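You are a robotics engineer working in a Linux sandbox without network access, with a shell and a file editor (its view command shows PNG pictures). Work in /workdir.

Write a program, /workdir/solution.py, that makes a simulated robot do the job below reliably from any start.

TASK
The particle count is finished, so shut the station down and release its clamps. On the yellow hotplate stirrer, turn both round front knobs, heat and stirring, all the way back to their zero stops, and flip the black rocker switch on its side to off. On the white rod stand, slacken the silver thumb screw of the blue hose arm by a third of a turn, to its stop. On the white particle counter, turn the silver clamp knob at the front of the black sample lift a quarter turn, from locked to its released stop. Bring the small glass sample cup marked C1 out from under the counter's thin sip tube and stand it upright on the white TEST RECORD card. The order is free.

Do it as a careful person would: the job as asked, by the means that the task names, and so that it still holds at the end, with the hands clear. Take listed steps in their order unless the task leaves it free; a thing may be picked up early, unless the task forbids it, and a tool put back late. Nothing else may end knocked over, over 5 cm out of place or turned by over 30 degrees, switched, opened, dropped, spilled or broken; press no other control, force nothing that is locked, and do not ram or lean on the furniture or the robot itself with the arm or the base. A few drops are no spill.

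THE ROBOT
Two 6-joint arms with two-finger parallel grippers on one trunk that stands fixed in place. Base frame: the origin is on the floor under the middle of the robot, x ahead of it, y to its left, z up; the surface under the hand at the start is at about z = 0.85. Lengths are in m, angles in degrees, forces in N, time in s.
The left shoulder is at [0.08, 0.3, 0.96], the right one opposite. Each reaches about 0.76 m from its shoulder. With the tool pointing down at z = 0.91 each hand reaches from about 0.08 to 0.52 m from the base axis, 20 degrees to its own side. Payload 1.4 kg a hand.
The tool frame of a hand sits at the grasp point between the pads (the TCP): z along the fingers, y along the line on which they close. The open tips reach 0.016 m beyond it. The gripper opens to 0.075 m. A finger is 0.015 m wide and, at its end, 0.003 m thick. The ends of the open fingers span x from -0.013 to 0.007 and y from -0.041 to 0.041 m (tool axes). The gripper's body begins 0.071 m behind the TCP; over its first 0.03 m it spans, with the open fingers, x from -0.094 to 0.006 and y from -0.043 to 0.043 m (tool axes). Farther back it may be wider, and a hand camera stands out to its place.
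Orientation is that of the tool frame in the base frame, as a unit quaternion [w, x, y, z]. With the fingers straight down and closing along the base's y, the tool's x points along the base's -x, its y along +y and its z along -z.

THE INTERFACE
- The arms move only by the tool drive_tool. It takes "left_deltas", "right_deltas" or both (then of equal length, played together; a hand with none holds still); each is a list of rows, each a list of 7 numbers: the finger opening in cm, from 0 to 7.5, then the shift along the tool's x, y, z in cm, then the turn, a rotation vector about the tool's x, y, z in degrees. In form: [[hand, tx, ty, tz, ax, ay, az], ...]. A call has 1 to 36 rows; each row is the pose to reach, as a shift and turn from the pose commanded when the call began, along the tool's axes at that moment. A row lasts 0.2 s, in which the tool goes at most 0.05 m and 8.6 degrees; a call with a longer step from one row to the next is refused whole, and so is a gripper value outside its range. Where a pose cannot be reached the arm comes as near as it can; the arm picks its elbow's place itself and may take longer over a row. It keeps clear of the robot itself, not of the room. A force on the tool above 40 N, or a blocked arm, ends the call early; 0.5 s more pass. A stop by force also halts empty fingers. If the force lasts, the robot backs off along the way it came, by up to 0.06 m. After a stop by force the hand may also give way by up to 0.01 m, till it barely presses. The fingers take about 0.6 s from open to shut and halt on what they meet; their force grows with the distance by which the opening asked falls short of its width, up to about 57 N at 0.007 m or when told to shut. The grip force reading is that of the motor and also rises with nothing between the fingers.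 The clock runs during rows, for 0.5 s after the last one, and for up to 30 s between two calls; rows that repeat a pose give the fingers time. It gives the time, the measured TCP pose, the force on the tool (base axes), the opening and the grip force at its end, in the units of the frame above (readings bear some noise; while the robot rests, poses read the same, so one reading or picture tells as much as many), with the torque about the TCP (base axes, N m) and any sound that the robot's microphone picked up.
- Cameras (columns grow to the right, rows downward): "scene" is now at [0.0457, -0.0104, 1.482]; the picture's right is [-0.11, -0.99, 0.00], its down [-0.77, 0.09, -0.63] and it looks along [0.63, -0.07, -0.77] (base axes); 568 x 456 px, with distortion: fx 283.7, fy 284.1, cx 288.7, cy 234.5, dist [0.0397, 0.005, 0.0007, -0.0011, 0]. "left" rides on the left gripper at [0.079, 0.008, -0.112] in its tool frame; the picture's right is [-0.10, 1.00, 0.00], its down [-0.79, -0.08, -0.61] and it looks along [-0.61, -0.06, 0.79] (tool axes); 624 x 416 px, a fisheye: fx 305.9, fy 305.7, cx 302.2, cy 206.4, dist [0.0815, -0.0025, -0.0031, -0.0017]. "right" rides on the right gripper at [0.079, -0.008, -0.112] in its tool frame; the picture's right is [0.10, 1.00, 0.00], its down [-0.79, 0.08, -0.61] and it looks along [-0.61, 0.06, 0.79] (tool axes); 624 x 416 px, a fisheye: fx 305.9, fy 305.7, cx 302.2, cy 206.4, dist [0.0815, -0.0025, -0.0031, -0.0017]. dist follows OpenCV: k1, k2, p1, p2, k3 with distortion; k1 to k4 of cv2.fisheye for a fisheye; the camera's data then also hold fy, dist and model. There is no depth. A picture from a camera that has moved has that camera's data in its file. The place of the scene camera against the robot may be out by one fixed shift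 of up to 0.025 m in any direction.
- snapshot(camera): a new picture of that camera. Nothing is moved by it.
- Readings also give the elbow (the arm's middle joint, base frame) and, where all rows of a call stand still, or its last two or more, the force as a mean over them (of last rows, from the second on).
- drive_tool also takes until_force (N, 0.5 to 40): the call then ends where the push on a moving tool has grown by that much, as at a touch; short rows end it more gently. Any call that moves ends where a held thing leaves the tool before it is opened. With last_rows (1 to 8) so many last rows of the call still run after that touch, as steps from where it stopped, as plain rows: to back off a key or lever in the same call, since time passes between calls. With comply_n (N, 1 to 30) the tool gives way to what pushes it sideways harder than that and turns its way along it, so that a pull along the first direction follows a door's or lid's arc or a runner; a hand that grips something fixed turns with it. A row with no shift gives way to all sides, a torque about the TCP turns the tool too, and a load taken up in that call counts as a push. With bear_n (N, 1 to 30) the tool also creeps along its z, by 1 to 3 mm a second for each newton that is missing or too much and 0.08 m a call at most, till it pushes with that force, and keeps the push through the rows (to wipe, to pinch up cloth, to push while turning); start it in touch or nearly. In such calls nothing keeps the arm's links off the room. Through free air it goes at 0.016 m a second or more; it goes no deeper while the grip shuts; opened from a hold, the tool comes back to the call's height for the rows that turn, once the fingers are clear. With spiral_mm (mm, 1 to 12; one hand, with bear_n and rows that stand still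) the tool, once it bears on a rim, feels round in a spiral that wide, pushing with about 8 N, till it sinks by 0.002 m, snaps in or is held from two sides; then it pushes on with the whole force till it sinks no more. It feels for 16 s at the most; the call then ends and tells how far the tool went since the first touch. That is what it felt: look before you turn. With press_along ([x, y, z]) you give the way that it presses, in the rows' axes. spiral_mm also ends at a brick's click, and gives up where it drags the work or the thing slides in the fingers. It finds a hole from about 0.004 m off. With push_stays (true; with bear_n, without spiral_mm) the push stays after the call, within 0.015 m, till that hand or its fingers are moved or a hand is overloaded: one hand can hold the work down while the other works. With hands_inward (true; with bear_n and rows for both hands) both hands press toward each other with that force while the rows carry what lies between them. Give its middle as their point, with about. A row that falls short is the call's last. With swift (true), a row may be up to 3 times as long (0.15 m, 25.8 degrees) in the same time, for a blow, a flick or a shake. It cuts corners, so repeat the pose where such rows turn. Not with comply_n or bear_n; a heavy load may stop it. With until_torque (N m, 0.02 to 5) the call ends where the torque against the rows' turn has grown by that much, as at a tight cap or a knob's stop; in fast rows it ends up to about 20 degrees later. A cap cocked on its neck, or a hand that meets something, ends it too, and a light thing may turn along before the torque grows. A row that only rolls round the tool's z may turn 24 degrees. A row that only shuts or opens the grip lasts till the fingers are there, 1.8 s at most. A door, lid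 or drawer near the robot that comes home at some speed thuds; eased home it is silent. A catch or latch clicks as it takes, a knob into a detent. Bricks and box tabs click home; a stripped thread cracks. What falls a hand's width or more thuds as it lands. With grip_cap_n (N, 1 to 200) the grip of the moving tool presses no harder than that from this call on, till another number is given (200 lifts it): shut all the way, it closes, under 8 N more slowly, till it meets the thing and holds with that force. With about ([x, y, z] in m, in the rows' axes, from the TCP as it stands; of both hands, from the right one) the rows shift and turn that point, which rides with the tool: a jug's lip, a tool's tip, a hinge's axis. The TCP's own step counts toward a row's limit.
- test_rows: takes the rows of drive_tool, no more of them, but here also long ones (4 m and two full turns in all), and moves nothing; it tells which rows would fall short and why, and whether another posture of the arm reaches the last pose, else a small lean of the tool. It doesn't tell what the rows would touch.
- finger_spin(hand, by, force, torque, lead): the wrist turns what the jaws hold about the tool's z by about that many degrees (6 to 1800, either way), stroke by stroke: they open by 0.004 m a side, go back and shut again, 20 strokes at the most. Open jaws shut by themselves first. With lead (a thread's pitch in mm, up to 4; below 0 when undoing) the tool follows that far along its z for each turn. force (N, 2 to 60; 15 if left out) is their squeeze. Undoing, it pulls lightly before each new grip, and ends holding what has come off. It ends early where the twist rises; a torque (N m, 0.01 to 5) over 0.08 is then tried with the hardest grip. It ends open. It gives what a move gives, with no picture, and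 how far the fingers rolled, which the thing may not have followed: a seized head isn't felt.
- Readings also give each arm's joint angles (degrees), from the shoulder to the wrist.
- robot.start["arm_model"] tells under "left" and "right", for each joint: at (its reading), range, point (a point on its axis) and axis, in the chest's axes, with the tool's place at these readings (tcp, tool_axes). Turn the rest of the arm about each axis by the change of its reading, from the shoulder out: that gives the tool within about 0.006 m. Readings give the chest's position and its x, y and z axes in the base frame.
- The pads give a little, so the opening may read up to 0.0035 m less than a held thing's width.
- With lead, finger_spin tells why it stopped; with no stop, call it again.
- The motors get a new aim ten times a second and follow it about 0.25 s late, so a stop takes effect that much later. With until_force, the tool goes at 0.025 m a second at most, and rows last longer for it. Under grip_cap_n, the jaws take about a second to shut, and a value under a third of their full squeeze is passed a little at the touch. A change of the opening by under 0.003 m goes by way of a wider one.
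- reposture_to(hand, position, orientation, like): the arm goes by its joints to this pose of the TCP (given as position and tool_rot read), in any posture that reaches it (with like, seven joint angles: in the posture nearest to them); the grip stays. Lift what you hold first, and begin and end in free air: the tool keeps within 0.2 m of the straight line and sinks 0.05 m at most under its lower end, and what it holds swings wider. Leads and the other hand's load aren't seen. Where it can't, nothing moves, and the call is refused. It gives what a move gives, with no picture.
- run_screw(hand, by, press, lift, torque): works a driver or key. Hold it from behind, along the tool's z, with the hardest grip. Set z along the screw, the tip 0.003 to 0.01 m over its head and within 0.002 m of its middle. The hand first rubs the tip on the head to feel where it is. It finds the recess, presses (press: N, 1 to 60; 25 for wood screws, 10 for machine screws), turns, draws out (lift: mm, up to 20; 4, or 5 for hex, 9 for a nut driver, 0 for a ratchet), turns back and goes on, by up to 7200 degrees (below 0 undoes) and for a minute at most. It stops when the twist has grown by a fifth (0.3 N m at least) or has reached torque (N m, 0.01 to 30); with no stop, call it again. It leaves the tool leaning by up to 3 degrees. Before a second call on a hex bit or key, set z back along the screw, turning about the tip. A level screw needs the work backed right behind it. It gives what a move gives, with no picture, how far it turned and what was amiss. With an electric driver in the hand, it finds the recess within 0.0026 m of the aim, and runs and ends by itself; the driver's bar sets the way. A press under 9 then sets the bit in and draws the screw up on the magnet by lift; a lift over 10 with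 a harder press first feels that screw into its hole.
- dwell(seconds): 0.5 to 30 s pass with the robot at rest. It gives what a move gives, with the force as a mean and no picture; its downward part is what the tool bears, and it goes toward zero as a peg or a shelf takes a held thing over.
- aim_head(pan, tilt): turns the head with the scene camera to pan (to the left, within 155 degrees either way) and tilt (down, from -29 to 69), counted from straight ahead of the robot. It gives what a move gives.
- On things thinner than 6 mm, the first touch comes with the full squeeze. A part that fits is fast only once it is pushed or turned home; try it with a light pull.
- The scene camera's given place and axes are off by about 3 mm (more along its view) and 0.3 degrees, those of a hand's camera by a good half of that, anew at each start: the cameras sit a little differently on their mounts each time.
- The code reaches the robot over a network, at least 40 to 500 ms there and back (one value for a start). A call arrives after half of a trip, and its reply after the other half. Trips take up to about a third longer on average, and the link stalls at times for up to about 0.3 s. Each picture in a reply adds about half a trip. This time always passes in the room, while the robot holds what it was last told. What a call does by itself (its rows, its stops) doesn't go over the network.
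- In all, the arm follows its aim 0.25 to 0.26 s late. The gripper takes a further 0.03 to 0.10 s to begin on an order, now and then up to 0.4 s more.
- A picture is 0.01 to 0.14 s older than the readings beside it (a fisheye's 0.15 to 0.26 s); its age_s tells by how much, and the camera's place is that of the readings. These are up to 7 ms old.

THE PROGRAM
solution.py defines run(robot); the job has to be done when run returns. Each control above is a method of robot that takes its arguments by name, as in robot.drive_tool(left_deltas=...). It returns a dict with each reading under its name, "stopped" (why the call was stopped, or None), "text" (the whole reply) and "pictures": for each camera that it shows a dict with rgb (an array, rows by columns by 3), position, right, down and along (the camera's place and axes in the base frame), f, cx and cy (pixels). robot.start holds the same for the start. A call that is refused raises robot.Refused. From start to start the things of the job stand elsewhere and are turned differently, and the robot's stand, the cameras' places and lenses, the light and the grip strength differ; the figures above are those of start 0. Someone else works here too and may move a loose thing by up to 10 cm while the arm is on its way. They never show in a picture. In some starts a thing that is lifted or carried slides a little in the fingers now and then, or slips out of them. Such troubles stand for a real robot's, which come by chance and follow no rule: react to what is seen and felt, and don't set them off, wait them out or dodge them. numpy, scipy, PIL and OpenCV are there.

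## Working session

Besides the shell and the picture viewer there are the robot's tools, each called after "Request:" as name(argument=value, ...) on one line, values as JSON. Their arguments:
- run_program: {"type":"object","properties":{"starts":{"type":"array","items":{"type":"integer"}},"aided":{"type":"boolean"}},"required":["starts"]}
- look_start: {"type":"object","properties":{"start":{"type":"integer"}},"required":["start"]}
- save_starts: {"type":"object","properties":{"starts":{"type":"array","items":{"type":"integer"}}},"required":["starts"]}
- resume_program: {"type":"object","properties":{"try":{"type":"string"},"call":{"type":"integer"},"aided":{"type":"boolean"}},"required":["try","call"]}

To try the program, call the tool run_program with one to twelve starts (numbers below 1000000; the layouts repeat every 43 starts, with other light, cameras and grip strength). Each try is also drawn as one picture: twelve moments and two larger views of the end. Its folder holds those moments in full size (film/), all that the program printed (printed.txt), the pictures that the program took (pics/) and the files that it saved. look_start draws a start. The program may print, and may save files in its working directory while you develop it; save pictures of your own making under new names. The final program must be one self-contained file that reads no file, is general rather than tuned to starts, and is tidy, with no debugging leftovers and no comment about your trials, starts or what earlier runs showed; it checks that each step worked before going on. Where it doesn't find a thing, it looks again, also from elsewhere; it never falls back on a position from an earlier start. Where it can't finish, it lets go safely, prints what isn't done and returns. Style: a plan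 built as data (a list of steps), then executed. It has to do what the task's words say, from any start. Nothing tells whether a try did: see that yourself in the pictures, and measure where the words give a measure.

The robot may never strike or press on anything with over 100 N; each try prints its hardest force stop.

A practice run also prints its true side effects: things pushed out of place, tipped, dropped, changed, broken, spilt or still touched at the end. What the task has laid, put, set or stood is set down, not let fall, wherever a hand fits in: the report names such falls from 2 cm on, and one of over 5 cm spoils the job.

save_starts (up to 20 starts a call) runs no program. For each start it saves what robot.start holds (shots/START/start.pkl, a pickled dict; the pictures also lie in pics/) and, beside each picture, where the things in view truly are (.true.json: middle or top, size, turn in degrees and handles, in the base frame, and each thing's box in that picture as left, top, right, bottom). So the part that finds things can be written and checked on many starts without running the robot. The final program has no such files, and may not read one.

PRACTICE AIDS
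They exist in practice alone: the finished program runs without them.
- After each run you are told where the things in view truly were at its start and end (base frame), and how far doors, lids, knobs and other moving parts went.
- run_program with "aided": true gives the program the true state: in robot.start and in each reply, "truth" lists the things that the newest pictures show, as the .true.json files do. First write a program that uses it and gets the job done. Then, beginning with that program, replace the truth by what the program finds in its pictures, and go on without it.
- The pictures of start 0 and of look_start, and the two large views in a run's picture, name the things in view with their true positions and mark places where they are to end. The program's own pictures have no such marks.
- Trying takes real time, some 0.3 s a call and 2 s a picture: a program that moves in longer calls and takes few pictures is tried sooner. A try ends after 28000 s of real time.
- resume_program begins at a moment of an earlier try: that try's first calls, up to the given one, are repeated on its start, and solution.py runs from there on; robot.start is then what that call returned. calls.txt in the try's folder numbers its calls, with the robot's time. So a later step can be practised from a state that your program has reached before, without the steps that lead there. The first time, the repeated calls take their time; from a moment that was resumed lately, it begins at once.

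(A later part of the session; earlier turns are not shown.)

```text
truly, at the start (base frame, m): heat knob middle [0.648, 0.141, 0.901], turned to 120.0 degrees (shut 0.0, open 270.0); stirring knob middle [0.651, 0.057, 0.901], turned to 135.0 degrees (shut 0.0, open 270.0); arm thumb screw middle [0.755, -0.058, 1.152], turned to 0.0 degrees (shut 0.0, open 120.0); lift clamp knob middle [0.643, -0.444, 0.902], turned to 0.0 degrees (shut 0.0, open 90.0); sample cup middle [0.661, -0.385, 0.892], turned -123.0 degrees; test record card middle [0.541, -0.132, 0.851], turned -110.0 degrees; sample lift middle [0.684, -0.402, 0.884], slid to -0.0 (shut 0.0, open 0.035); control key middle [0.613, -0.592, 0.873], slid to -0.0 (shut 0.0, open 0.003); shift key middle [0.633, -0.599, 0.874], slid to -0.0 (shut 0.0, open 0.003); function key middle [0.616, -0.613, 0.873], slid to -0.0 (shut 0.0, open 0.003); caps lock key middle [0.651, -0.591, 0.876], slid to -0.0 (shut 0.0, open 0.003); tab key middle [0.67, -0.587, 0.878], slid to -0.0 (shut 0.0, open 0.003); system key middle [0.618, -0.632, 0.873], slid to -0.0 (shut 0.0, open 0.003); grave key middle [0.688, -0.58, 0.88], slid to -0.0 (shut 0.0, open 0.003); letter z key middle [0.637, -0.629, 0.874], slid to -0.0 (shut 0.0, open 0.003); letter a key middle [0.654, -0.617, 0.876], slid to -0.0 (shut 0.0, open 0.003)
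truly, at the end (base frame, m): heat knob middle [0.648, 0.141, 0.901], turned to 0.0 degrees (shut 0.0, open 270.0); stirring knob middle [0.651, 0.057, 0.901], turned to 0.1 degrees (shut 0.0, open 270.0); arm thumb screw middle [0.757, -0.055, 1.078], turned to 120.0 degrees (shut 0.0, open 120.0); lift clamp knob middle [0.643, -0.444, 0.902], turned to 90.0 degrees (shut 0.0, open 90.0); sample cup middle [0.542, -0.132, 0.87], turned -122.0 degrees; test record card middle [0.543, -0.131, 0.851], turned -109.0 degrees
truly, parts that move: heat knob turns from 0 (shut) to 270 (open) degrees: 120 at the start, -0 to 120 on the way, 0 at the end; stirring knob turns from 0 (shut) to 270 (open) degrees: 135 at the start, -0 to 135.1 on the way, 0.1 at the end; arm thumb screw turns from 0 (shut) to 120 (open) degrees: 0 at the start, 0 to 120 on the way, 120 at the end; lift clamp knob turns from 0 (shut) to 90 (open) degrees: 0 at the start, 0 to 90 on the way, 90 at the end; sample lift slides from 0 (shut) to 35 (open) mm: -0 at the start, -0 to -0 on the way, -0 at the end; control key slides from 0 (shut) to 3 (open) mm: -0 at the start, -0 to -0 on the way, -0 at the end; shift key slides from 0 (shut) to 3 (open) mm: -0 at the start, -0 to -0 on the way, -0 at the end; function key slides from 0 (shut) to 3 (open) mm: -0 at the start, -0 to -0 on the way, -0 at the end

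start 1004: the program ran to its end; ended at 462 s after 248 calls; force stops 0; side effects: none; picture: runs/031_start1004/film.png
truly, at the start (base frame, m): heat knob middle [0.548, 0.141, 0.901], turned to 120.0 degrees (shut 0.0, open 270.0); stirring knob middle [0.551, 0.057, 0.901], turned to 135.0 degrees (shut 0.0, open 270.0); arm thumb screw middle [0.655, -0.058, 1.152], turned to 0.0 degrees (shut 0.0, open 120.0); lift clamp knob middle [0.543, -0.444, 0.902], turned to 0.0 degrees (shut 0.0, open 90.0); sample cup middle [0.59, -0.352, 0.892], turned -159.0 degrees; test record card middle [0.452, -0.226, 0.851], turned -41.0 degrees; sample lift middle [0.584, -0.402, 0.884], slid to -0.0 (shut 0.0, open 0.035); control key middle [0.513, -0.592, 0.873], slid to -0.0 (shut 0.0, open 0.003); shift key middle [0.533, -0.599, 0.874], slid to -0.0 (shut 0.0, open 0.003); caps lock key middle [0.551, -0.591, 0.876], slid to -0.0 (shut 0.0, open 0.003); tab key middle [0.57, -0.587, 0.878], slid to -0.0 (shut 0.0, open 0.003); function key middle [0.516, -0.613, 0.873], slid to -0.0 (shut 0.0, open 0.003); grave key middle [0.588, -0.58, 0.88], slid to -0.0 (shut 0.0, open 0.003); escape key middle [0.605, -0.577, 0.882], slid to -0.0 (shut 0.0, open 0.003); system key middle [0.518, -0.632, 0.873], slid to -0.0 (shut 0.0, open 0.003); letter a key middle [0.554, -0.617, 0.876], slid to -0.0 (shut 0.0, open 0.003)
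truly, at the end (base frame, m): heat knob middle [0.548, 0.141, 0.901], turned to 0.0 degrees (shut 0.0, open 270.0); stirring knob middle [0.551, 0.057, 0.901], turned to 0.0 degrees (shut 0.0, open 270.0); arm thumb screw middle [0.655, -0.058, 1.084], turned to 120.0 degrees (shut 0.0, open 120.0); lift clamp knob middle [0.543, -0.444, 0.902], turned to 90.0 degrees (shut 0.0, open 90.0); sample cup middle [0.454, -0.225, 0.87], turned -159.0 degrees; test record card middle [0.454, -0.226, 0.851], turned -41.0 degrees; sample lift middle [0.584, -0.402, 0.884], slid to -0.0 (shut 0.0, open 0.035); control key middle [0.513, -0.592, 0.873], slid to -0.0 (shut 0.0, open 0.003); function key middle [0.516, -0.613, 0.873], slid to -0.0 (shut 0.0, open 0.003); shift key middle [0.533, -0.599, 0.874], slid to -0.0 (shut 0.0, open 0.003); caps lock key middle [0.551, -0.591, 0.876], slid to -0.0 (shut 0.0, open 0.003); system key middle [0.518, -0.632, 0.873], slid to -0.0 (shut 0.0, open 0.003); tab key middle [0.57, -0.587, 0.878], slid to -0.0 (shut 0.0, open 0.003); letter z key middle [0.537, -0.629, 0.874], slid to -0.0 (shut 0.0, open 0.003); alt key middle [0.521, -0.65, 0.873], slid to -0.0 (shut 0.0, open 0.003); letter a key middle [0.554, -0.617, 0.876], slid to -0.0 (shut 0.0, open 0.003)
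truly, parts that move: heat knob turns from 0 (shut) to 270 (open) degrees: 120 at the start, -0 to 120 on the way, 0 at the end; stirring knob turns from 0 (shut) to 270 (open) degrees: 135 at the start, -0 to 135 on the way, 0 at the end; arm thumb screw turns from 0 (shut) to 120 (open) degrees: 0 at the start, 0 to 120 on the way, 120 at the end; lift clamp knob turns from 0 (shut) to 90 (open) degrees: 0 at the start, 0 to 90 on the way, 90 at the end; sample lift slides from 0 (shut) to 35 (open) mm: -0 at the start, -0 to -0 on the way, -0 at the end; control key slides from 0 (shut) to 3 (open) mm: -0 at the start, -0 to -0 on the way, -0 at the end; shift key slides from 0 (shut) to 3 (open) mm: -0 at the start, -0 to -0 on the way, -0 at the end; caps lock key slides from 0 (shut) to 3 (open) mm: -0 at the start, -0 to -0 on the way, -0 at the end

start 1005: the program ran to its end; ended at 401 s after 236 calls; force stops 0; side effects: none; picture: runs/031_start1005/film.png
truly, at the start (base frame, m): heat knob middle [0.598, 0.191, 0.901], turned to 120.0 degrees (shut 0.0, open 270.0); stirring knob middle [0.601, 0.107, 0.901], turned to 135.0 degrees (shut 0.0, open 270.0); arm thumb screw middle [0.705, -0.008, 1.152], turned to 0.0 degrees (shut 0.0, open 120.0); sample cup middle [0.617, -0.336, 0.892], turned 86.0 degrees; test record card middle [0.468, -0.006, 0.851], turned 94.0 degrees; sample lift middle [0.634, -0.352, 0.884], slid to -0.0 (shut 0.0, open 0.035); control key middle [0.563, -0.542, 0.873], slid to -0.0 (shut 0.0, open 0.003); shift key middle [0.583, -0.549, 0.874], slid to -0.0 (shut 0.0, open 0.003); function key middle [0.566, -0.563, 0.873], slid to -0.0 (shut 0.0, open 0.003); caps lock key middle [0.601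, -0.541, 0.876], slid to -0.0 (shut 0.0, open 0.003); tab key middle [0.62, -0.537, 0.878], slid to -0.0 (shut 0.0, open 0.003); system key middle [0.568, -0.582, 0.873], slid to -0.0 (shut 0.0, open 0.003); grave key middle [0.638, -0.53, 0.88], slid to -0.0 (shut 0.0, open 0.003); letter z key middle [0.587, -0.579, 0.874], slid to -0.0 (shut 0.0, open 0.003); letter a key middle [0.604, -0.567, 0.876], slid to -0.0 (shut 0.0, open 0.003); escape key middle [0.655, -0.527, 0.882], slid to -0.0 (shut 0.0, open 0.003)
truly, at the end (base frame, m): heat knob middle [0.598, 0.191, 0.901], turned to 0.0 degrees (shut 0.0, open 270.0); stirring knob middle [0.601, 0.107, 0.901], turned to 0.0 degrees (shut 0.0, open 270.0); stirrer power switch middle [0.726, 0.261, 0.902], turned to -13.0 degrees (shut -13.0, open 13.0); arm thumb screw middle [0.705, -0.008, 1.086], turned to 120.0 degrees (shut 0.0, open 120.0); lift clamp knob middle [0.593, -0.394, 0.902], turned to 90.0 degrees (shut 0.0, open 90.0); sample cup middle [0.467, -0.006, 0.87], turned 86.0 degrees; test record card middle [0.469, -0.005, 0.851], turned 94.0 degrees; control key middle [0.563, -0.542, 0.873], slid to -0.0 (shut 0.0, open 0.003); function key middle [0.566, -0.563, 0.873], slid to -0.0 (shut 0.0, open 0.003); shift key middle [0.583, -0.549, 0.874], slid to -0.0 (shut 0.0, open 0.003); system key middle [0.568, -0.582, 0.873], slid to -0.0 (shut 0.0, open 0.003); sample lift middle [0.634, -0.352, 0.884], slid to -0.0 (shut 0.0, open 0.035); caps lock key middle [0.601, -0.541, 0.876], slid to -0.0 (shut 0.0, open 0.003); alt key middle [0.571, -0.6, 0.873], slid to -0.0 (shut 0.0, open 0.003); letter z key middle [0.587, -0.579, 0.874], slid to -0.0 (shut 0.0, open 0.003); letter a key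 middle [0.604, -0.567, 0.876], slid to -0.0 (shut 0.0, open 0.003)
truly, parts that move: heat knob turns from 0 (shut) to 270 (open) degrees: 120 at the start, -0 to 120 on the way, 0 at the end; stirring knob turns from 0 (shut) to 270 (open) degrees: 135 at the start, -0 to 135 on the way, 0 at the end; arm thumb screw turns from 0 (shut) to 120 (open) degrees: 0 at the start, 0 to 120 on the way, 120 at the end; sample lift slides from 0 (shut) to 35 (open) mm: -0 at the start, -0 to -0 on the way, -0 at the end; control key slides from 0 (shut) to 3 (open) mm: -0 at the start, -0 to -0 on the way, -0 at the end; shift key slides from 0 (shut) to 3 (open) mm: -0 at the start, -0 to -0 on the way, -0 at the end; function key slides from 0 (shut) to 3 (open) mm: -0 at the start, -0 to -0 on the way, -0 at the end; caps lock key slides from 0 (shut) to 3 (open) mm: -0 at the start, -0 to -0 on the way, -0 at the end

start 1006: the program ran to its end; ended at 532 s after 266 calls; force stops 0; side effects: none; picture: runs/031_start1006/film.png
truly, at the start (base frame, m): heat knob middle [0.548, 0.141, 0.901], turned to 120.0 degrees (shut 0.0, open 270.0); stirring knob middle [0.551, 0.057, 0.901], turned to 135.0 degrees (shut 0.0, open 270.0); arm thumb screw middle [0.655, -0.058, 1.152], turned to 0.0 degrees (shut 0.0, open 120.0); lift clamp knob middle [0.543, -0.444, 0.902], turned to 0.0 degrees (shut 0.0, open 90.0); sample cup middle [0.589, -0.341, 0.892], turned -48.0 degrees; test record card middle [0.409, -0.07, 0.851], turned 45.0 degrees; sample lift middle [0.584, -0.402, 0.884], slid to -0.0 (shut 0.0, open 0.035); control key middle [0.513, -0.592, 0.873], slid to -0.0 (shut 0.0, open 0.003); shift key middle [0.533, -0.599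, 0.874], slid to -0.0 (shut 0.0, open 0.003); caps lock key middle [0.551, -0.591, 0.876], slid to -0.0 (shut 0.0, open 0.003); function key middle [0.516, -0.613, 0.873], slid to -0.0 (shut 0.0, open 0.003); tab key middle [0.57, -0.587, 0.878], slid to -0.0 (shut 0.0, open 0.003); grave key middle [0.588, -0.58, 0.88], slid to -0.0 (shut 0.0, open 0.003); escape key middle [0.605, -0.577, 0.882], slid to -0.0 (shut 0.0, open 0.003); system key middle [0.518, -0.632, 0.873], slid to -0.0 (shut 0.0, open 0.003); letter a key middle [0.554, -0.617, 0.876], slid to -0.0 (shut 0.0, open 0.003)
truly, at the end (base frame, m): heat knob middle [0.548, 0.141, 0.901], turned to 0.1 degrees (shut 0.0, open 270.0); stirring knob middle [0.551, 0.057, 0.901], turned to 0.0 degrees (shut 0.0, open 270.0); arm thumb screw middle [0.656, -0.057, 1.082], turned to 120.0 degrees (shut 0.0, open 120.0); lift clamp knob middle [0.543, -0.444, 0.902], turned to 90.0 degrees (shut 0.0, open 90.0); sample cup middle [0.408, -0.071, 0.87], turned -48.0 degrees; test record card middle [0.411, -0.068, 0.851], turned 45.0 degrees; sample lift middle [0.584, -0.402, 0.884], slid to -0.0 (shut 0.0, open 0.035); control key middle [0.513, -0.592, 0.873], slid to -0.0 (shut 0.0, open 0.003); function key middle [0.516, -0.613, 0.873], slid to -0.0 (shut 0.0, open 0.003); shift key middle [0.533, -0.599, 0.874], slid to -0.0 (shut 0.0, open 0.003); caps lock key middle [0.551, -0.591, 0.876], slid to -0.0 (shut 0.0, open 0.003); system key middle [0.518, -0.632, 0.873], slid to -0.0 (shut 0.0, open 0.003); tab key middle [0.57, -0.587, 0.878], slid to -0.0 (shut 0.0, open 0.003); letter z key middle [0.537, -0.629, 0.874], slid to -0.0 (shut 0.0, open 0.003); alt key middle [0.521, -0.65, 0.873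], slid to -0.0 (shut 0.0, open 0.003); letter a key middle [0.554, -0.617, 0.876], slid to -0.0 (shut 0.0, open 0.003)
truly, parts that move: heat knob turns from 0 (shut) to 270 (open) degrees: 120 at the start, -0 to 120 on the way, 0.1 at the end; stirring knob turns from 0 (shut) to 270 (open) degrees: 135 at the start, -0 to 135 on the way, 0 at the end; arm thumb screw turns from 0 (shut) to 120 (open) degrees: 0 at the start, 0 to 120 on the way, 120 at the end; lift clamp knob turns from 0 (shut) to 90 (open) degrees: 0 at the start, 0 to 90 on the way, 90 at the end; sample lift slides from 0 (shut) to 35 (open) mm: -0 at the start, -0 to -0 on the way, -0 at the end; control key slides from 0 (shut) to 3 (open) mm: -0 at the start, -0 to -0 on the way, -0 at the end; shift key slides from 0 (shut) to 3 (open) mm: -0 at the start, -0 to -0 on the way, -0 at the end; caps lock key slides from 0 (shut) to 3 (open) mm: -0 at the start, -0 to -0 on the way, -0 at the end

start 1007: the program ran to its end; ended at 383 s after 222 calls; force stops 0; side effects: none; picture: runs/031_start1007/film.png
truly, at the start (base frame, m): heat knob middle [0.598, 0.191, 0.901], turned to 120.0 degrees (shut 0.0, open 270.0); stirring knob middle [0.601, 0.107, 0.901], turned to 135.0 degrees (shut 0.0, open 270.0); arm thumb screw middle [0.705, -0.008, 1.152], turned to 0.0 degrees (shut 0.0, open 120.0); lift clamp knob middle [0.593, -0.394, 0.902], turned to 0.0 degrees (shut 0.0, open 90.0); sample cup middle [0.636, -0.272, 0.892], turned -115.0 degrees; test record card middle [0.454, 0.001, 0.851], turned 127.0 degrees; sample lift middle [0.634, -0.352, 0.884], slid to -0.0 (shut 0.0, open 0.035); control key middle [0.563, -0.542, 0.873], slid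 to -0.0 (shut 0.0, open 0.003); shift key middle [0.583, -0.549, 0.874], slid to -0.0 (shut 0.0, open 0.003); function key middle [0.566, -0.563, 0.873], slid to -0.0 (shut 0.0, open 0.003); caps lock key middle [0.601, -0.541, 0.876], slid to -0.0 (shut 0.0, open 0.003); tab key middle [0.62, -0.537, 0.878], slid to -0.0 (shut 0.0, open 0.003); system key middle [0.568, -0.582, 0.873], slid to -0.0 (shut 0.0, open 0.003); grave key middle [0.638, -0.53, 0.88], slid to -0.0 (shut 0.0, open 0.003); letter z key middle [0.587, -0.579, 0.874], slid to -0.0 (shut 0.0, open 0.003); letter a key middle [0.604, -0.567, 0.876], slid to -0.0 (shut 0.0, open 0.003)
truly, at the end (base frame, m): heat knob middle [0.598, 0.191, 0.901], turned to 0.0 degrees (shut 0.0, open 270.0); stirring knob middle [0.601, 0.107, 0.901], turned to 0.0 degrees (shut 0.0, open 270.0); arm thumb screw middle [0.705, -0.008, 1.084], turned to 120.0 degrees (shut 0.0, open 120.0); lift clamp knob middle [0.593, -0.394, 0.902], turned to 90.0 degrees (shut 0.0, open 90.0); sample cup middle [0.454, 0.002, 0.87], turned -105.0 degrees; test record card middle [0.455, 0.002, 0.851], turned 126.0 degrees; control key middle [0.563, -0.542, 0.873], slid to -0.0 (shut 0.0, open 0.003); function key middle [0.566, -0.563, 0.873], slid to -0.0 (shut 0.0, open 0.003); shift key middle [0.583, -0.549, 0.874], slid to -0.0 (shut 0.0, open 0.003); system key middle [0.568, -0.582, 0.873], slid to -0.0 (shut 0.0, open 0.003); sample lift middle [0.634, -0.352, 0.884], slid to -0.0 (shut 0.0, open 0.035); caps lock key middle [0.601, -0.541, 0.876], slid to -0.0 (shut 0.0, open 0.003); alt key middle [0.571, -0.6, 0.873], slid to -0.0 (shut 0.0, open 0.003); letter z key middle [0.587, -0.579, 0.874], slid to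 -0.0 (shut 0.0, open 0.003); tab key middle [0.62, -0.537, 0.878], slid to -0.0 (shut 0.0, open 0.003); letter a key middle [0.604, -0.567, 0.876], slid to -0.0 (shut 0.0, open 0.003)
truly, parts that move: heat knob turns from 0 (shut) to 270 (open) degrees: 120 at the start, -0 to 120 on the way, 0 at the end; stirring knob turns from 0 (shut) to 270 (open) degrees: 135 at the start, -0 to 135 on the way, 0 at the end; arm thumb screw turns from 0 (shut) to 120 (open) degrees: 0 at the start, 0 to 120 on the way, 120 at the end; lift clamp knob turns from 0 (shut) to 90 (open) degrees: 0 at the start, 0 to 90 on the way, 90 at the end; sample lift slides from 0 (shut) to 35 (open) mm: -0 at the start, -0 to -0 on the way, -0 at the end; control key slides from 0 (shut) to 3 (open) mm: -0 at the start, -0 to -0 on the way, -0 at the end; shift key slides from 0 (shut) to 3 (open) mm: -0 at the start, -0 to -0 on the way, -0 at the end; function key slides from 0 (shut) to 3 (open) mm: -0 at the start, -0 to -0 on the way, -0 at the end

start 1008: the program ran to its end; ended at 348 s after 218 calls; force stops 0; side effects: none; picture: runs/031_start1008/film.png
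truly, at the start (base frame, m): heat knob middle [0.598, 0.291, 0.901], turned to 120.0 degrees (shut 0.0, open 270.0); stirring knob middle [0.601, 0.207, 0.901], turned to 135.0 degrees (shut 0.0, open 270.0); arm thumb screw middle [0.705, 0.092, 1.152], turned to 0.0 degrees (shut 0.0, open 120.0); lift clamp knob middle [0.593, -0.294, 0.902], turned to 0.0 degrees (shut 0.0, open 90.0); sample cup middle [0.624, -0.227, 0.892], turned -7.0 degrees; test record card middle [0.539, -0.142, 0.851], turned -108.0 degrees; function key middle [0.566, -0.463, 0.873], slid to -0.0 (shut 0.0, open 0.003); sample lift middle [0.634, -0.252, 0.884], slid to -0.0 (shut 0.0, open 0.035); system key middle [0.568, -0.482, 0.873], slid to -0.0 (shut 0.0, open 0.003); letter z key middle [0.587, -0.479, 0.874], slid to -0.0 (shut 0.0, open 0.003); alt key middle [0.571, -0.5, 0.873], slid to -0.0 (shut 0.0, open 0.003); letter x key middle [0.589, -0.498, 0.874], slid to -0.0 (shut 0.0, open 0.003); letter s key middle [0.607, -0.486, 0.876], slid to -0.0 (shut 0.0, open 0.003); letter w key middle [0.625, -0.479, 0.878], slid to -0.0 (shut 0.0, open 0.003); letter c key middle [0.592, -0.517, 0.874], slid to -0.0 (shut 0.0, open 0.003); letter d key middle [0.609, -0.505, 0.876], slid to -0.0 (shut 0.0, open 0.003)
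truly, at the end (base frame, m): heat knob middle [0.598, 0.291, 0.901], turned to 0.0 degrees (shut 0.0, open 270.0); stirring knob middle [0.601, 0.207, 0.901], turned to 0.0 degrees (shut 0.0, open 270.0); stirrer power switch middle [0.726, 0.361, 0.902], turned to -13.0 degrees (shut -13.0, open 13.0); arm thumb screw middle [0.706, 0.091, 1.084], turned to 120.0 degrees (shut 0.0, open 120.0); lift clamp knob middle [0.593, -0.294, 0.902], turned to 90.0 degrees (shut 0.0, open 90.0); sample cup middle [0.539, -0.142, 0.87], turned -38.0 degrees; test record card middle [0.54, -0.142, 0.851], turned -108.0 degrees; control key middle [0.563, -0.442, 0.873], slid to -0.0 (shut 0.0, open 0.003); function key middle [0.566, -0.463, 0.873], slid to -0.0 (shut 0.0, open 0.003); system key middle [0.568, -0.482, 0.873], slid to -0.0 (shut 0.0, open 0.003); shift key middle [0.583, -0.449, 0.874], slid to -0.0 (shut 0.0, open 0.003); alt key middle [0.571, -0.5, 0.873], slid to -0.0 (shut 0.0, open 0.003); letter z key middle [0.587, -0.479, 0.874], slid to -0.0 (shut 0.0, open 0.003); caps lock key middle [0.601, -0.441, 0.876], slid to -0.0 (shut 0.0, open 0.003); letter x key middle [0.589, -0.498, 0.874], slid to -0.0 (shut 0.0, open 0.003); letter a key middle [0.604, -0.467, 0.876], slid to -0.0 (shut 0.0, open 0.003)
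truly, parts that move: heat knob turns from 0 (shut) to 270 (open) degrees: 120 at the start, -0 to 120.2 on the way, 0 at the end; stirring knob turns from 0 (shut) to 270 (open) degrees: 135 at the start, -0 to 135 on the way, 0 at the end; arm thumb screw turns from 0 (shut) to 120 (open) degrees: 0 at the start, 0 to 120 on the way, 120 at the end; lift clamp knob turns from 0 (shut) to 90 (open) degrees: 0 at the start, 0 to 90 on the way, 90 at the end; function key slides from 0 (shut) to 3 (open) mm: -0 at the start, -0 to -0 on the way, -0 at the end; sample lift slides from 0 (shut) to 35 (open) mm: -0 at the start, -0 to -0 on the way, -0 at the end; system key slides from 0 (shut) to 3 (open) mm: -0 at the start, -0 to -0 on the way, -0 at the end; letter z key slides from 0 (shut) to 3 (open) mm: -0 at the start, -0 to -0 on the way, -0 at the end

start 1009: the program ran to its end; ended at 424 s after 241 calls; force stops 0; side effects: none; picture: runs/031_start1009/film.png
truly, at the start (base frame, m): heat knob middle [0.648, 0.241, 0.901], turned to 120.0 degrees (shut 0.0, open 270.0); stirring knob middle [0.651, 0.157, 0.901], turned to 135.0 degrees (shut 0.0, open 270.0); arm thumb screw middle [0.755, 0.042, 1.152], turned to 0.0 degrees (shut 0.0, open 120.0); lift clamp knob middle [0.643, -0.344, 0.902], turned to 0.0 degrees (shut 0.0, open 90.0); sample cup middle [0.695, -0.233, 0.892], turned 6.0 degrees; test record card middle [0.541, -0.108, 0.851], turned 9.0 degrees; sample lift middle [0.684, -0.302, 0.884], slid to -0.0 (shut 0.0, open 0.035); control key middle [0.613, -0.492, 0.873], slid to -0.0 (shut 0.0, open 0.003); function key middle [0.616, -0.513, 0.873], slid to -0.0 (shut 0.0, open 0.003); shift key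 middle [0.633, -0.499, 0.874], slid to -0.0 (shut 0.0, open 0.003); caps lock key middle [0.651, -0.491, 0.876], slid to -0.0 (shut 0.0, open 0.003); system key middle [0.618, -0.532, 0.873], slid to -0.0 (shut 0.0, open 0.003); tab key middle [0.67, -0.487, 0.878], slid to -0.0 (shut 0.0, open 0.003); letter z key middle [0.637, -0.529, 0.874], slid to -0.0 (shut 0.0, open 0.003); alt key middle [0.621, -0.55, 0.873], slid to -0.0 (shut 0.0, open 0.003); letter a key middle [0.654, -0.517, 0.876], slid to -0.0 (shut 0.0, open 0.003)
truly, at the end (base frame, m): heat knob middle [0.648, 0.241, 0.901], turned to 0.0 degrees (shut 0.0, open 270.0); stirring knob middle [0.651, 0.157, 0.901], turned to 0.0 degrees (shut 0.0, open 270.0); stirrer power switch middle [0.776, 0.311, 0.902], turned to -11.8 degrees (shut -13.0, open 13.0); arm thumb screw middle [0.757, 0.041, 1.083], turned to 120.0 degrees (shut 0.0, open 120.0); lift clamp knob middle [0.643, -0.344, 0.902], turned to 90.0 degrees (shut 0.0, open 90.0); sample cup middle [0.547, -0.103, 0.87], turned 7.0 degrees; test record card middle [0.542, -0.108, 0.851], turned 9.0 degrees; control key middle [0.613, -0.492, 0.873], slid to -0.0 (shut 0.0, open 0.003); function key middle [0.616, -0.513, 0.873], slid to -0.0 (shut 0.0, open 0.003); system key middle [0.618, -0.532, 0.873], slid to -0.0 (shut 0.0, open 0.003); shift key middle [0.633, -0.499, 0.874], slid to -0.0 (shut 0.0, open 0.003); alt key middle [0.621, -0.55, 0.873], slid to -0.0 (shut 0.0, open 0.003); letter z key middle [0.637, -0.529, 0.874], slid to -0.0 (shut 0.0, open 0.003); caps lock key middle [0.651, -0.491, 0.876], slid to -0.0 (shut 0.0, open 0.003)
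truly, parts that move: heat knob turns from 0 (shut) to 270 (open) degrees: 120 at the start, -0 to 120 on the way, 0 at the end; stirring knob turns from 0 (shut) to 270 (open) degrees: 135 at the start, -0 to 135 on the way, 0 at the end; arm thumb screw turns from 0 (shut) to 120 (open) degrees: 0 at the start, 0 to 120 on the way, 120 at the end; lift clamp knob turns from 0 (shut) to 90 (open) degrees: 0 at the start, 0 to 90 on the way, 90 at the end; sample lift slides from 0 (shut) to 35 (open) mm: -0 at the start, -0 to -0 on the way, -0 at the end; control key slides from 0 (shut) to 3 (open) mm: -0 at the start, -0 to -0 on the way, -0 at the end; function key slides from 0 (shut) to 3 (open) mm: -0 at the start, -0 to -0 on the way, -0 at the end; shift key slides from 0 (shut) to 3 (open) mm: -0 at the start, -0 to -0 on the way, -0 at the end

start 1010: the program ran to its end; ended at 448 s after 252 calls; force stops 0; side effects: none; picture: runs/031_start1010/film.png
truly, at the start (base frame, m): heat knob middle [0.648, 0.191, 0.901], turned to 120.0 degrees (shut 0.0, open 270.0); stirring knob middle [0.651, 0.107, 0.901], turned to 135.0 degrees (shut 0.0, open 270.0); arm thumb screw middle [0.755, -0.008, 1.152], turned to 0.0 degrees (shut 0.0, open 120.0); lift clamp knob middle [0.643, -0.394, 0.902], turned to 0.0 degrees (shut 0.0, open 90.0); sample cup middle [0.66, -0.334, 0.892], turned 77.0 degrees; test record card middle [0.589, -0.132, 0.851], turned 37.0 degrees; sample lift middle [0.684, -0.352, 0.884], slid to -0.0 (shut 0.0, open 0.035); control key middle [0.613, -0.542, 0.873], slid to -0.0 (shut 0.0, open 0.003); function key middle [0.616, -0.563, 0.873], slid to -0.0 (shut 0.0, open 0.003); shift key middle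 [0.633, -0.549, 0.874], slid to -0.0 (shut 0.0, open 0.003); caps lock key middle [0.651, -0.541, 0.876], slid to -0.0 (shut 0.0, open 0.003); system key middle [0.618, -0.582, 0.873], slid to -0.0 (shut 0.0, open 0.003); tab key middle [0.67, -0.537, 0.878], slid to -0.0 (shut 0.0, open 0.003); letter z key middle [0.637, -0.579, 0.874], slid to -0.0 (shut 0.0, open 0.003); grave key middle [0.688, -0.53, 0.88], slid to -0.0 (shut 0.0, open 0.003); letter a key middle [0.654, -0.567, 0.876], slid to -0.0 (shut 0.0, open 0.003)
truly, at the end (base frame, m): heat knob middle [0.648, 0.191, 0.901], turned to 0.0 degrees (shut 0.0, open 270.0); stirring knob middle [0.651, 0.107, 0.901], turned to 0.0 degrees (shut 0.0, open 270.0); stirrer power switch middle [0.776, 0.261, 0.902], turned to -13.0 degrees (shut -13.0, open 13.0); arm thumb screw middle [0.755, -0.008, 1.084], turned to 120.0 degrees (shut 0.0, open 120.0); lift clamp knob middle [0.643, -0.394, 0.902], turned to 90.0 degrees (shut 0.0, open 90.0); sample cup middle [0.591, -0.133, 0.87], turned 77.0 degrees; test record card middle [0.591, -0.131, 0.851], turned 37.0 degrees; control key middle [0.613, -0.542, 0.873], slid to -0.0 (shut 0.0, open 0.003); function key middle [0.616, -0.563, 0.873], slid to -0.0 (shut 0.0, open 0.003)
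truly, parts that move: heat knob turns from 0 (shut) to 270 (open) degrees: 120 at the start, -0 to 120 on the way, 0 at the end; stirring knob turns from 0 (shut) to 270 (open) degrees: 135 at the start, -0 to 135 on the way, 0 at the end; arm thumb screw turns from 0 (shut) to 120 (open) degrees: 0 at the start, 0 to 120 on the way, 120 at the end; lift clamp knob turns from 0 (shut) to 90 (open) degrees: 0 at the start, 0 to 90 on the way, 90 at the end; sample lift slides from 0 (shut) to 35 (open) mm: -0 at the start, -0 to 0.8 on the way, -0 at the end; control key slides from 0 (shut) to 3 (open) mm: -0 at the start, -0 to -0 on the way, -0 at the end; function key slides from 0 (shut) to 3 (open) mm: -0 at the start, -0 to -0 on the way, -0 at the end; shift key slides from 0 (shut) to 3 (open) mm: -0 at the start, -0 to -0 on the way, -0 at the end

start 1011: the program ran to its end; ended at 506 s after 281 calls; force stops 0; side effects: none; picture: runs/031_start1011/film.png
truly, at the start (base frame, m): heat knob middle [0.648, 0.141, 0.901], turned to 120.0 degrees (shut 0.0, open 270.0); stirring knob middle [0.651, 0.057, 0.901], turned to 135.0 degrees (shut 0.0, open 270.0); arm thumb screw middle [0.755, -0.058, 1.152], turned to 0.0 degrees (shut 0.0, open 120.0); lift clamp knob middle [0.643, -0.444, 0.902], turned to 0.0 degrees (shut 0.0, open 90.0); sample cup middle [0.668, -0.383, 0.892], turned 65.0 degrees; test record card middle [0.534, -0.269, 0.851], turned -143.0 degrees; sample lift middle [0.684, -0.402, 0.884], slid to -0.0 (shut 0.0, open 0.035); control key middle [0.613, -0.592, 0.873], slid to -0.0 (shut 0.0, open 0.003); shift key middle [0.633, -0.599, 0.874], slid to -0.0 (shut 0.0, open 0.003); function key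 middle [0.616, -0.613, 0.873], slid to -0.0 (shut 0.0, open 0.003); caps lock key middle [0.651, -0.591, 0.876], slid to -0.0 (shut 0.0, open 0.003); tab key middle [0.67, -0.587, 0.878], slid to -0.0 (shut 0.0, open 0.003); system key middle [0.618, -0.632, 0.873], slid to -0.0 (shut 0.0, open 0.003); grave key middle [0.688, -0.58, 0.88], slid to -0.0 (shut 0.0, open 0.003); letter z key middle [0.637, -0.629, 0.874], slid to -0.0 (shut 0.0, open 0.003); letter a key middle [0.654, -0.617, 0.876], slid to -0.0 (shut 0.0, open 0.003)
truly, at the end (base frame, m): heat knob middle [0.648, 0.141, 0.901], turned to 0.0 degrees (shut 0.0, open 270.0); stirring knob middle [0.651, 0.057, 0.901], turned to 0.0 degrees (shut 0.0, open 270.0); arm thumb screw middle [0.758, -0.054, 1.078], turned to 120.0 degrees (shut 0.0, open 120.0); lift clamp knob middle [0.643, -0.444, 0.902], turned to 90.0 degrees (shut 0.0, open 90.0); sample cup middle [0.534, -0.267, 0.87], turned 69.0 degrees; test record card middle [0.538, -0.269, 0.851], turned -143.0 degrees
truly, parts that move: heat knob turns from 0 (shut) to 270 (open) degrees: 120 at the start, -0 to 120 on the way, 0 at the end; stirring knob turns from 0 (shut) to 270 (open) degrees: 135 at the start, -0 to 135 on the way, 0 at the end; arm thumb screw turns from 0 (shut) to 120 (open) degrees: 0 at the start, 0 to 120 on the way, 120 at the end; lift clamp knob turns from 0 (shut) to 90 (open) degrees: 0 at the start, 0 to 90 on the way, 90 at the end; sample lift slides from 0 (shut) to 35 (open) mm: -0 at the start, -0 to -0 on the way, -0 at the end; control key slides from 0 (shut) to 3 (open) mm: -0 at the start, -0 to -0 on the way, -0 at the end; shift key slides from 0 (shut) to 3 (open) mm: -0 at the start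, -0 to -0 on the way, -0 at the end; function key slides from 0 (shut) to 3 (open) mm: -0 at the start, -0 to -0 on the way, -0 at the end
```

```bash
cd /workdir && cp solution.py dev/keep_solution.py; python dev/sm.py runs/031_* | grep -v "worst settle" | sed -e 's/[0-9]*:tap T(None); //g' -e 's/[0-9]*:ptr [-0-9.]*; //g' | cut -c1-640; grep -l "Not done" runs/031_*/printed.txt
```

```text
== runs/031_start1000 switch []
   22: heat 134.1 T; 42: stirring 147.8 T; 81:lit F; 119: thumb screw 131.4 T; [129 card BAD 0.08] 129:on F [-191.8 -142.7 23.8]; 129:haul r card; 169:on T [ 2.2 -4.3 2.6]; 182: clamp 85.0 F; 185:star 87.3; 200: clamp 24.5 F; 203:star 90.2; 209:on T [ 2.2 -2.5 1.6];
== runs/031_start1001 switch []
   [6 counter BAD 0.19] 22: heat 134.8 T; 41: stirring 148.2 T; [47 hotplate BAD 0.16] 77:lit F; [83 stand BAD 0.12] 
   83 TROUBLE the stand is not where it was @ slacken_screw>turn_dial>reach>measured
   [86 stand BAD 0.30] [86 stand BAD 0.30] 
   86 TROUBLE the stand is not to be seen from the left hand @ slacken_screw>turn_dial>reach>measured>measure
   120: thumb screw 54.5 F; [126 stand BAD 0.28] [126 stand BAD 0.28] 
   126 TROUBLE the stand is not to be seen from the left hand @ slacken_screw>turn_dial>reach>measured>measure
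   [129 stand BAD 0.30] 140: thumb screw 78.1 T; [150 card BAD 0.08] 150:on F [ 55.9 -115. 23.8]; 150:haul r card; 185:on T [0.3 0.6 2. ]; 198: clamp 85.1 F; 201:star 85.6; 215: clamp 23.1 T; 218:star 89.8; 224:on T [-0.5 2.7 1.8];
== runs/031_start1002 switch []
   24: heat 132.9 T; 44: stirring 147.5 T; 88:lit F; 125: thumb screw 131.8 T; [135 card BAD 0.06] 135:on F [156.7 54.7 23.4]; 135:haul r card; 170:on T [-3.1 -1.5 1.7]; 183: clamp 85.2 F; 186:star 85.7; 201: clamp 23.5 T; 204:star 90.1; 210:on T [-2.4 -2. 1.4];
== runs/031_start1003 switch []
   [6 counter BAD 0.16] 27: heat 133.9 F; 46: stirring 120.2 F; 64: stirring 31.3 T; [70 hotplate BAD 0.17] 98:tap F(None); 108:lit F; 
   115 TROUBLE the stand is not where it was @ slacken_screw>turn_dial>reach>measured
   149: thumb screw 134.0 F; 169: thumb screw 22.7 T; [178 card BAD 0.08] 178:on F [195.6 199.2 25.4]; 178:haul r card; 215:on T [ 1.6 -0.8 2. ]; 228: clamp 85.8 F; 231:star 87.8; 245: clamp 23.3 T; 248:star 89.7; 254:on T [-0.5 -2.2 2.2];
== runs/031_start1004 switch []
   23: heat 134.2 F; 49: stirring 147.2 F; 88:lit F; 126: thumb screw 134.1 F; 142: thumb screw 23.6 T; [151 card BAD 0.07] 151:on F [187.9 -4.6 23.6]; 151:haul r detour; 172:on F [157.3 -23.2 23.6]; 172:haul r card; 207:on T [0.8 1.8 1.2]; 220: clamp 84.9 F; 223:star 86.8; 236: clamp 24.5 F; 239:star 90.4; 245:on T [-0.3 2.1 1.1];
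== runs/031_start1005 switch []
   22: heat 132.4 T; 44: stirring 144.7 T; 75:tap F(None); 87:lit F; 126: thumb screw 131.8 T; [136 card BAD 0.07] 136:on F [-337.3 -124.4 23. ]; 136:haul r detour; 158:on F [-293.6 -112.5 22.7]; 158:haul r card; 192:on T [0.4 2.1 1.3]; 207: clamp 85.6 F; 210:star 86.0; 224: clamp 23.6 T; 227:star 89.9; 233:on T [0.2 1.9 1.1];
== runs/031_start1006 switch []
   28: heat 133.4 T; 49: stirring 145.9 T; 74:tap F(None); 92:tap F(None); 99:tap F(None); 103:lit F; 143: thumb screw 133.7 F; 159: thumb screw 23.2 T; [168 card BAD 0.07] 168:on F [ -67.1 -319.8 22.9]; 168:haul r detour; 192:on F [ -94. -298.9 22.3]; 192:haul r card; 224:on T [-4. -0.4 0.7]; 237: clamp 85.3 F; 240:star 87.8; 254: clamp 23.3 T; 257:star 89.9; 263:on T [-4.5 0.5 -0.3];
== runs/031_start1007 switch []
   22: heat 133.9 F; 42: stirring 146.4 F; [48 hotplate BAD 0.23] 78:lit F; 118: thumb screw 133.7 F; 134: thumb screw 22.6 T; [143 card BAD 0.08] 143:on F [-329.4 18. 22.6]; 143:haul r card; 181:on T [-0.2 0.3 1.6]; 194: clamp 84.6 F; 197:star 85.8; 210: clamp 23.8 F; 213:star 90.3; 219:on T [2. 0.4 0.9];
== runs/031_start1008 switch []
   26: heat 133.9 T; 47: stirring 147.5 T; 74:tap F(None); 91:lit F; 131: thumb screw 132.1 T; [141 card BAD 0.07] 141:on F [ 53.1 105.5 23.2]; 141:haul r card; 177:on T [-0. -0.3 0.6]; 190: clamp 85.0 F; 193:star 85.5; 206: clamp 24.0 F; 209:star 90.2; 215:on T [-2. -1.8 0.5];
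== runs/031_start1009 switch []
   24: heat 135.7 F; 44: stirring 149.0 F; [50 hotplate BAD 0.21] 75:tap F(None); 86:tap F(None); 90:lit F; [96 stand BAD 0.18] 
   96 TROUBLE the stand is not where it was @ slacken_screw>turn_dial>reach>measured
   131: thumb screw 54.6 F; 148: thumb screw 78.5 T; [158 card BAD 0.13] 158:on F [ 130.1 -150.8 24. ]; 158:haul r card; 197:on T [6. 4.3 1.6]; 212: clamp 84.9 F; 215:star 85.0; 229: clamp 23.7 F; 232:star 90.5; 238:on T [6.2 6. 0.7];
== runs/031_start1010 switch []
   [6 stand BAD 0.24] [6 stand BAD 0.26] 26: heat 135.7 F; 46: stirring 148.4 F; [52 hotplate BAD 0.20] 84:lit F; 
   91 TROUBLE the stand is not where it was @ slacken_screw>turn_dial>reach>measured
   110: thumb screw 29.8 F; 149: thumb screw 29.6 F; 165: thumb screw 73.5 T; [175 card BAD 0.10] 175:on F [ -66.6 -201.7 23. ]; 175:haul r card; 209:on T [-1.6 -1.2 1.5]; 222: clamp 84.9 F; 225:star 87.7; 240: clamp 23.5 T; 243:star 90.2; 249:on T [-1.3 0.2 1.3];
== runs/031_start1011 switch []
   22: heat 133.4 T; 41: stirring 119.8 F; 59: stirring 25.9 F; [65 hotplate BAD 0.04] 90:tap F(None); 111:lit F; 
   118 TROUBLE the stand is not where it was @ slacken_screw>turn_dial>reach>measured
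   153: thumb screw 59.9 F; 169: thumb screw 74.1 F; 185: thumb screw 22.6 T; [194 card BAD 0.09] 194:on F [-42.8 171. 23.2]; 194:haul r card; 238:on T [ 1.2 -3.1 0.3]; 251: clamp 85.4 F; 254:star 87.4; 269: clamp 24.4 F; 272:star 90.2; 278:on T [ 0.6 -4.6 0.4];
```

View /workdir/runs/031_start1011/film.png

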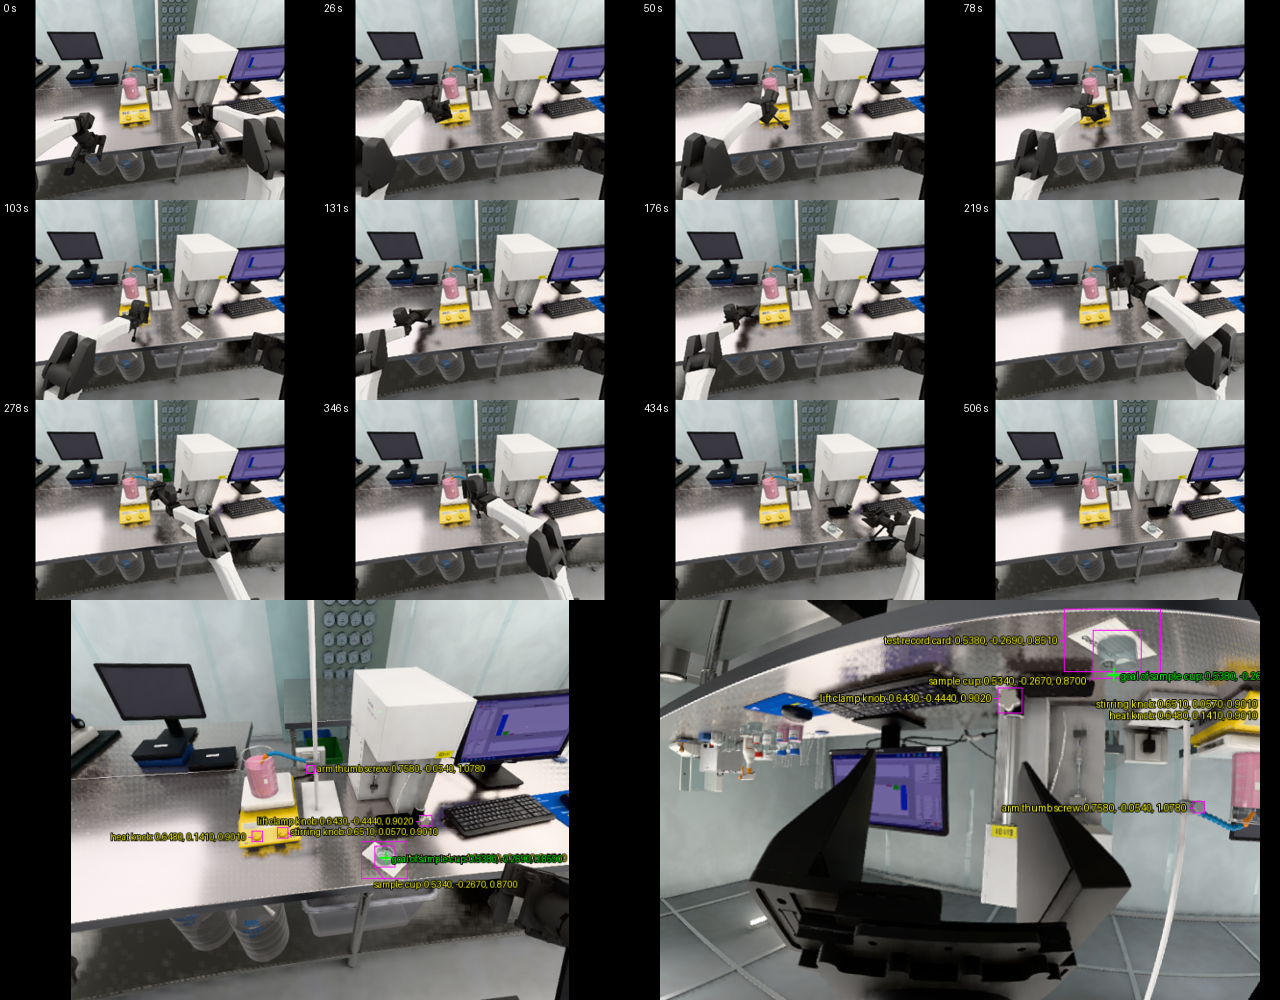

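```bash
cd /workdir && cat dev/lp.py; grep -h "FIT .* stand" runs/031_start1001/printed.txt | cut -c1-110; echo; for r in runs/031_* runs/030_* runs/029_*; do echo -n "$(basename $r): "; grep -h "FIT [lr].* stand" $r/printed.txt | awk '{printf "%s%s ", substr($3,1,1), $6}'; echo; done
```

```text
from v import *
def shots(run):
    """pictures of a run of the new program, with believed camera frame and fitted pose"""
    L=pickle.load(open(run+'/log.pkl','rb')); out={}; T={}
    files=sorted(f for f in glob.glob(run+'/pics/*.png') if not os.path.basename(f).startswith('000'))
    k=0
    for e in L:
        if e['kind']=='fit': out[e['n']].fits.append(e); continue
        for t in e['out'].get('truth') or []: T[t['name']]=t
        if e['kind']=='snapshot':
            cam=e['kw']['camera']
            while not files[k].endswith(cam+'.png'): k+=1
            f=files[k]; k+=1
            P=Picture(cam,data(f))
            if cam!='scene':
                h=H(e['reading'],cam); P.ride_on(h.pose,Arm(cam).joints(h.pose),h.opening)
            P.fits=[]; P.truth=dict(T); P.file=f; P.n=e['n']; out[e['n']]=P
    return out
def show(P,i=-1,half=None,size=None,k=1,dots=True,point=None):
    f=P.fits[i]; P.frame=f['frame']; m=MODELS[f['name']]; P.pivot=point or m.pivot
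    E=m.near if P.fisheye else m.far
    return draw(P,E if dots else None,f['pose'],k=k,box=half,size=size,label='%d %s %.2f'%(P.n,f['name'],f['share']),mask=False)
  6   FIT scene stand ok 0.66 146 m2 1.4 step [ 3.5  6.  -4.3 -0.1  0.1 -2.8] n 17 0.4s
  6   FIT scene stand ok 0.67 149 m2 1.0 step [ 1.8  0.3 -5.4 -0.1  0.2 -0.5] n 1 0.2s
 80   FIT left stand ok 0.58 127 m2 1.9 step [ 6.6  0.8  1.4 -0.8  0.1 -0.6] n 1 0.4s
 83   FIT left stand BAD 0.12  20 m2 0.1 step [-0.2 -0.4  0.5  0.1 -0.1 -0.1] n 1 0.3s
 83   FIT left stand ok 0.31  51 m2 0.3 step [ 6.1  1.8  2.7 -0.5 -0.2  1.2] n 1 0.5s
 86   FIT left stand BAD 0.30  51 m2 0.1 step [-0.4  0.3 -0.4  0.2  0.   0.1] n 1 0.3s
 86   FIT left stand BAD 0.30  51 m2 0.0 step [-1.4  1.3 -0.9  0.4  0.1  0.5] n 1 0.6s
 89   FIT left stand ok 0.30  52 m2 0.1 step [-0.7  0.6 -0.5  0.1  0.1  0.1] n 1 0.7s
 92   FIT left stand ok 0.33  56 m2 1.6 step [-2.1 -1.   0.6  0.4  0.  -0. ] n 1 0.4s
123   FIT left stand ok 0.55 119 m2 3.4 step [ 1.  -5.4  0.2 -0.6  0.1 -0.5] n 1 0.4s
126   FIT left stand BAD 0.28  47 m2 1.0 step [ 1.   1.1  1.2  0.  -0.1  0.3] n 1 0.4s
126   FIT left stand BAD 0.28  47 m2 0.0 step [ 2.1  0.4  1.3  0.1 -0.2  0.2] n 1 0.5s
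129   FIT left stand BAD 0.30  49 m2 1.8 step [ 1.   1.1  2.4 -0.  -0.2  0.3] n 1 0.4s
129   FIT left stand ok 0.31  52 m2 0.6 step [ 7.2 -2.9 -0.2  1.1  0.2 -1.2] n 1 0.6s
133   FIT left stand ok 0.31  51 m2 0.6 step [-0.3 -2.1 -0.8  0.1  0.1 -0.1] n 1 0.5s
143   FIT left stand ok 0.47 102 m2 2.2 step [-2.8  1.5 -1.9 -0.4  0.6  0.3] n 1 0.4s

031_start1000: l0.62 l0.54 l0.44 l0.63 
031_start1001: l0.58 l0.12 l0.31 l0.30 l0.30 l0.30 l0.33 l0.55 l0.28 l0.28 l0.30 l0.31 l0.31 l0.47 
031_start1002: l0.62 l0.49 l0.46 l0.61 
031_start1003: r0.49 r0.48 r0.40 r0.32 r0.50 r0.52 r0.40 r0.49 
031_start1004: r0.49 r0.51 r0.44 r0.57 r0.52 r0.44 r0.58 
031_start1005: l0.55 l0.54 l0.45 l0.49 
031_start1006: r0.46 r0.49 r0.47 r0.56 r0.52 r0.48 r0.55 
031_start1007: r0.48 r0.39 r0.42 r0.46 r0.48 r0.42 r0.45 
031_start1008: l0.64 l0.51 l0.47 l0.61 
031_start1009: l0.65 l0.18 l0.48 l0.42 l0.33 l0.54 l0.43 l0.38 l0.52 
031_start1010: r0.53 r0.61 l0.61 l0.44 l0.47 l0.61 l0.45 l0.47 l0.58 l0.39 l0.35 l0.60 
031_start1011: r0.45 r0.55 r0.62 r0.58 r0.55 r0.52 r0.47 r0.55 r0.57 r0.50 r0.55 
030_start275: r0.45 r0.48 r0.44 r0.58 
030_start301: r0.49 r0.50 r0.50 r0.48 
030_start302: r0.56 r0.48 r0.41 r0.56 
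030_start305: l0.64 l0.49 l0.43 l0.60 
030_start309: r0.65 r0.54 r0.46 r0.62 
030_start311: r0.59 r0.65 r0.63 r0.56 l0.57 l0.24 l0.32 l0.30 l0.60 l0.42 l0.46 l0.58 
030_start312: l0.59 l0.47 l0.41 l0.56 
030_start335: r0.58 r0.51 r0.40 r0.56 
029_start259: r0.62 r0.53 r0.49 r0.62 
029_start261: r0.62 r0.48 r0.42 r0.53 
029_start266: r0.63 r0.49 r0.44 r0.63 
029_start274: l0.61 l0.58 l0.49 l0.62 
029_start275: r0.47 r0.52 r0.45 r0.58 
029_start280: r0.50 r0.57 r0.64 r0.61 r0.55 r0.59 r0.52 r0.56 
029_start284: r0.37 r0.50 r0.43 r0.49 r0.51 r0.46 r0.50 
029_start296: r0.52 r0.45 r0.40 r0.59 
```

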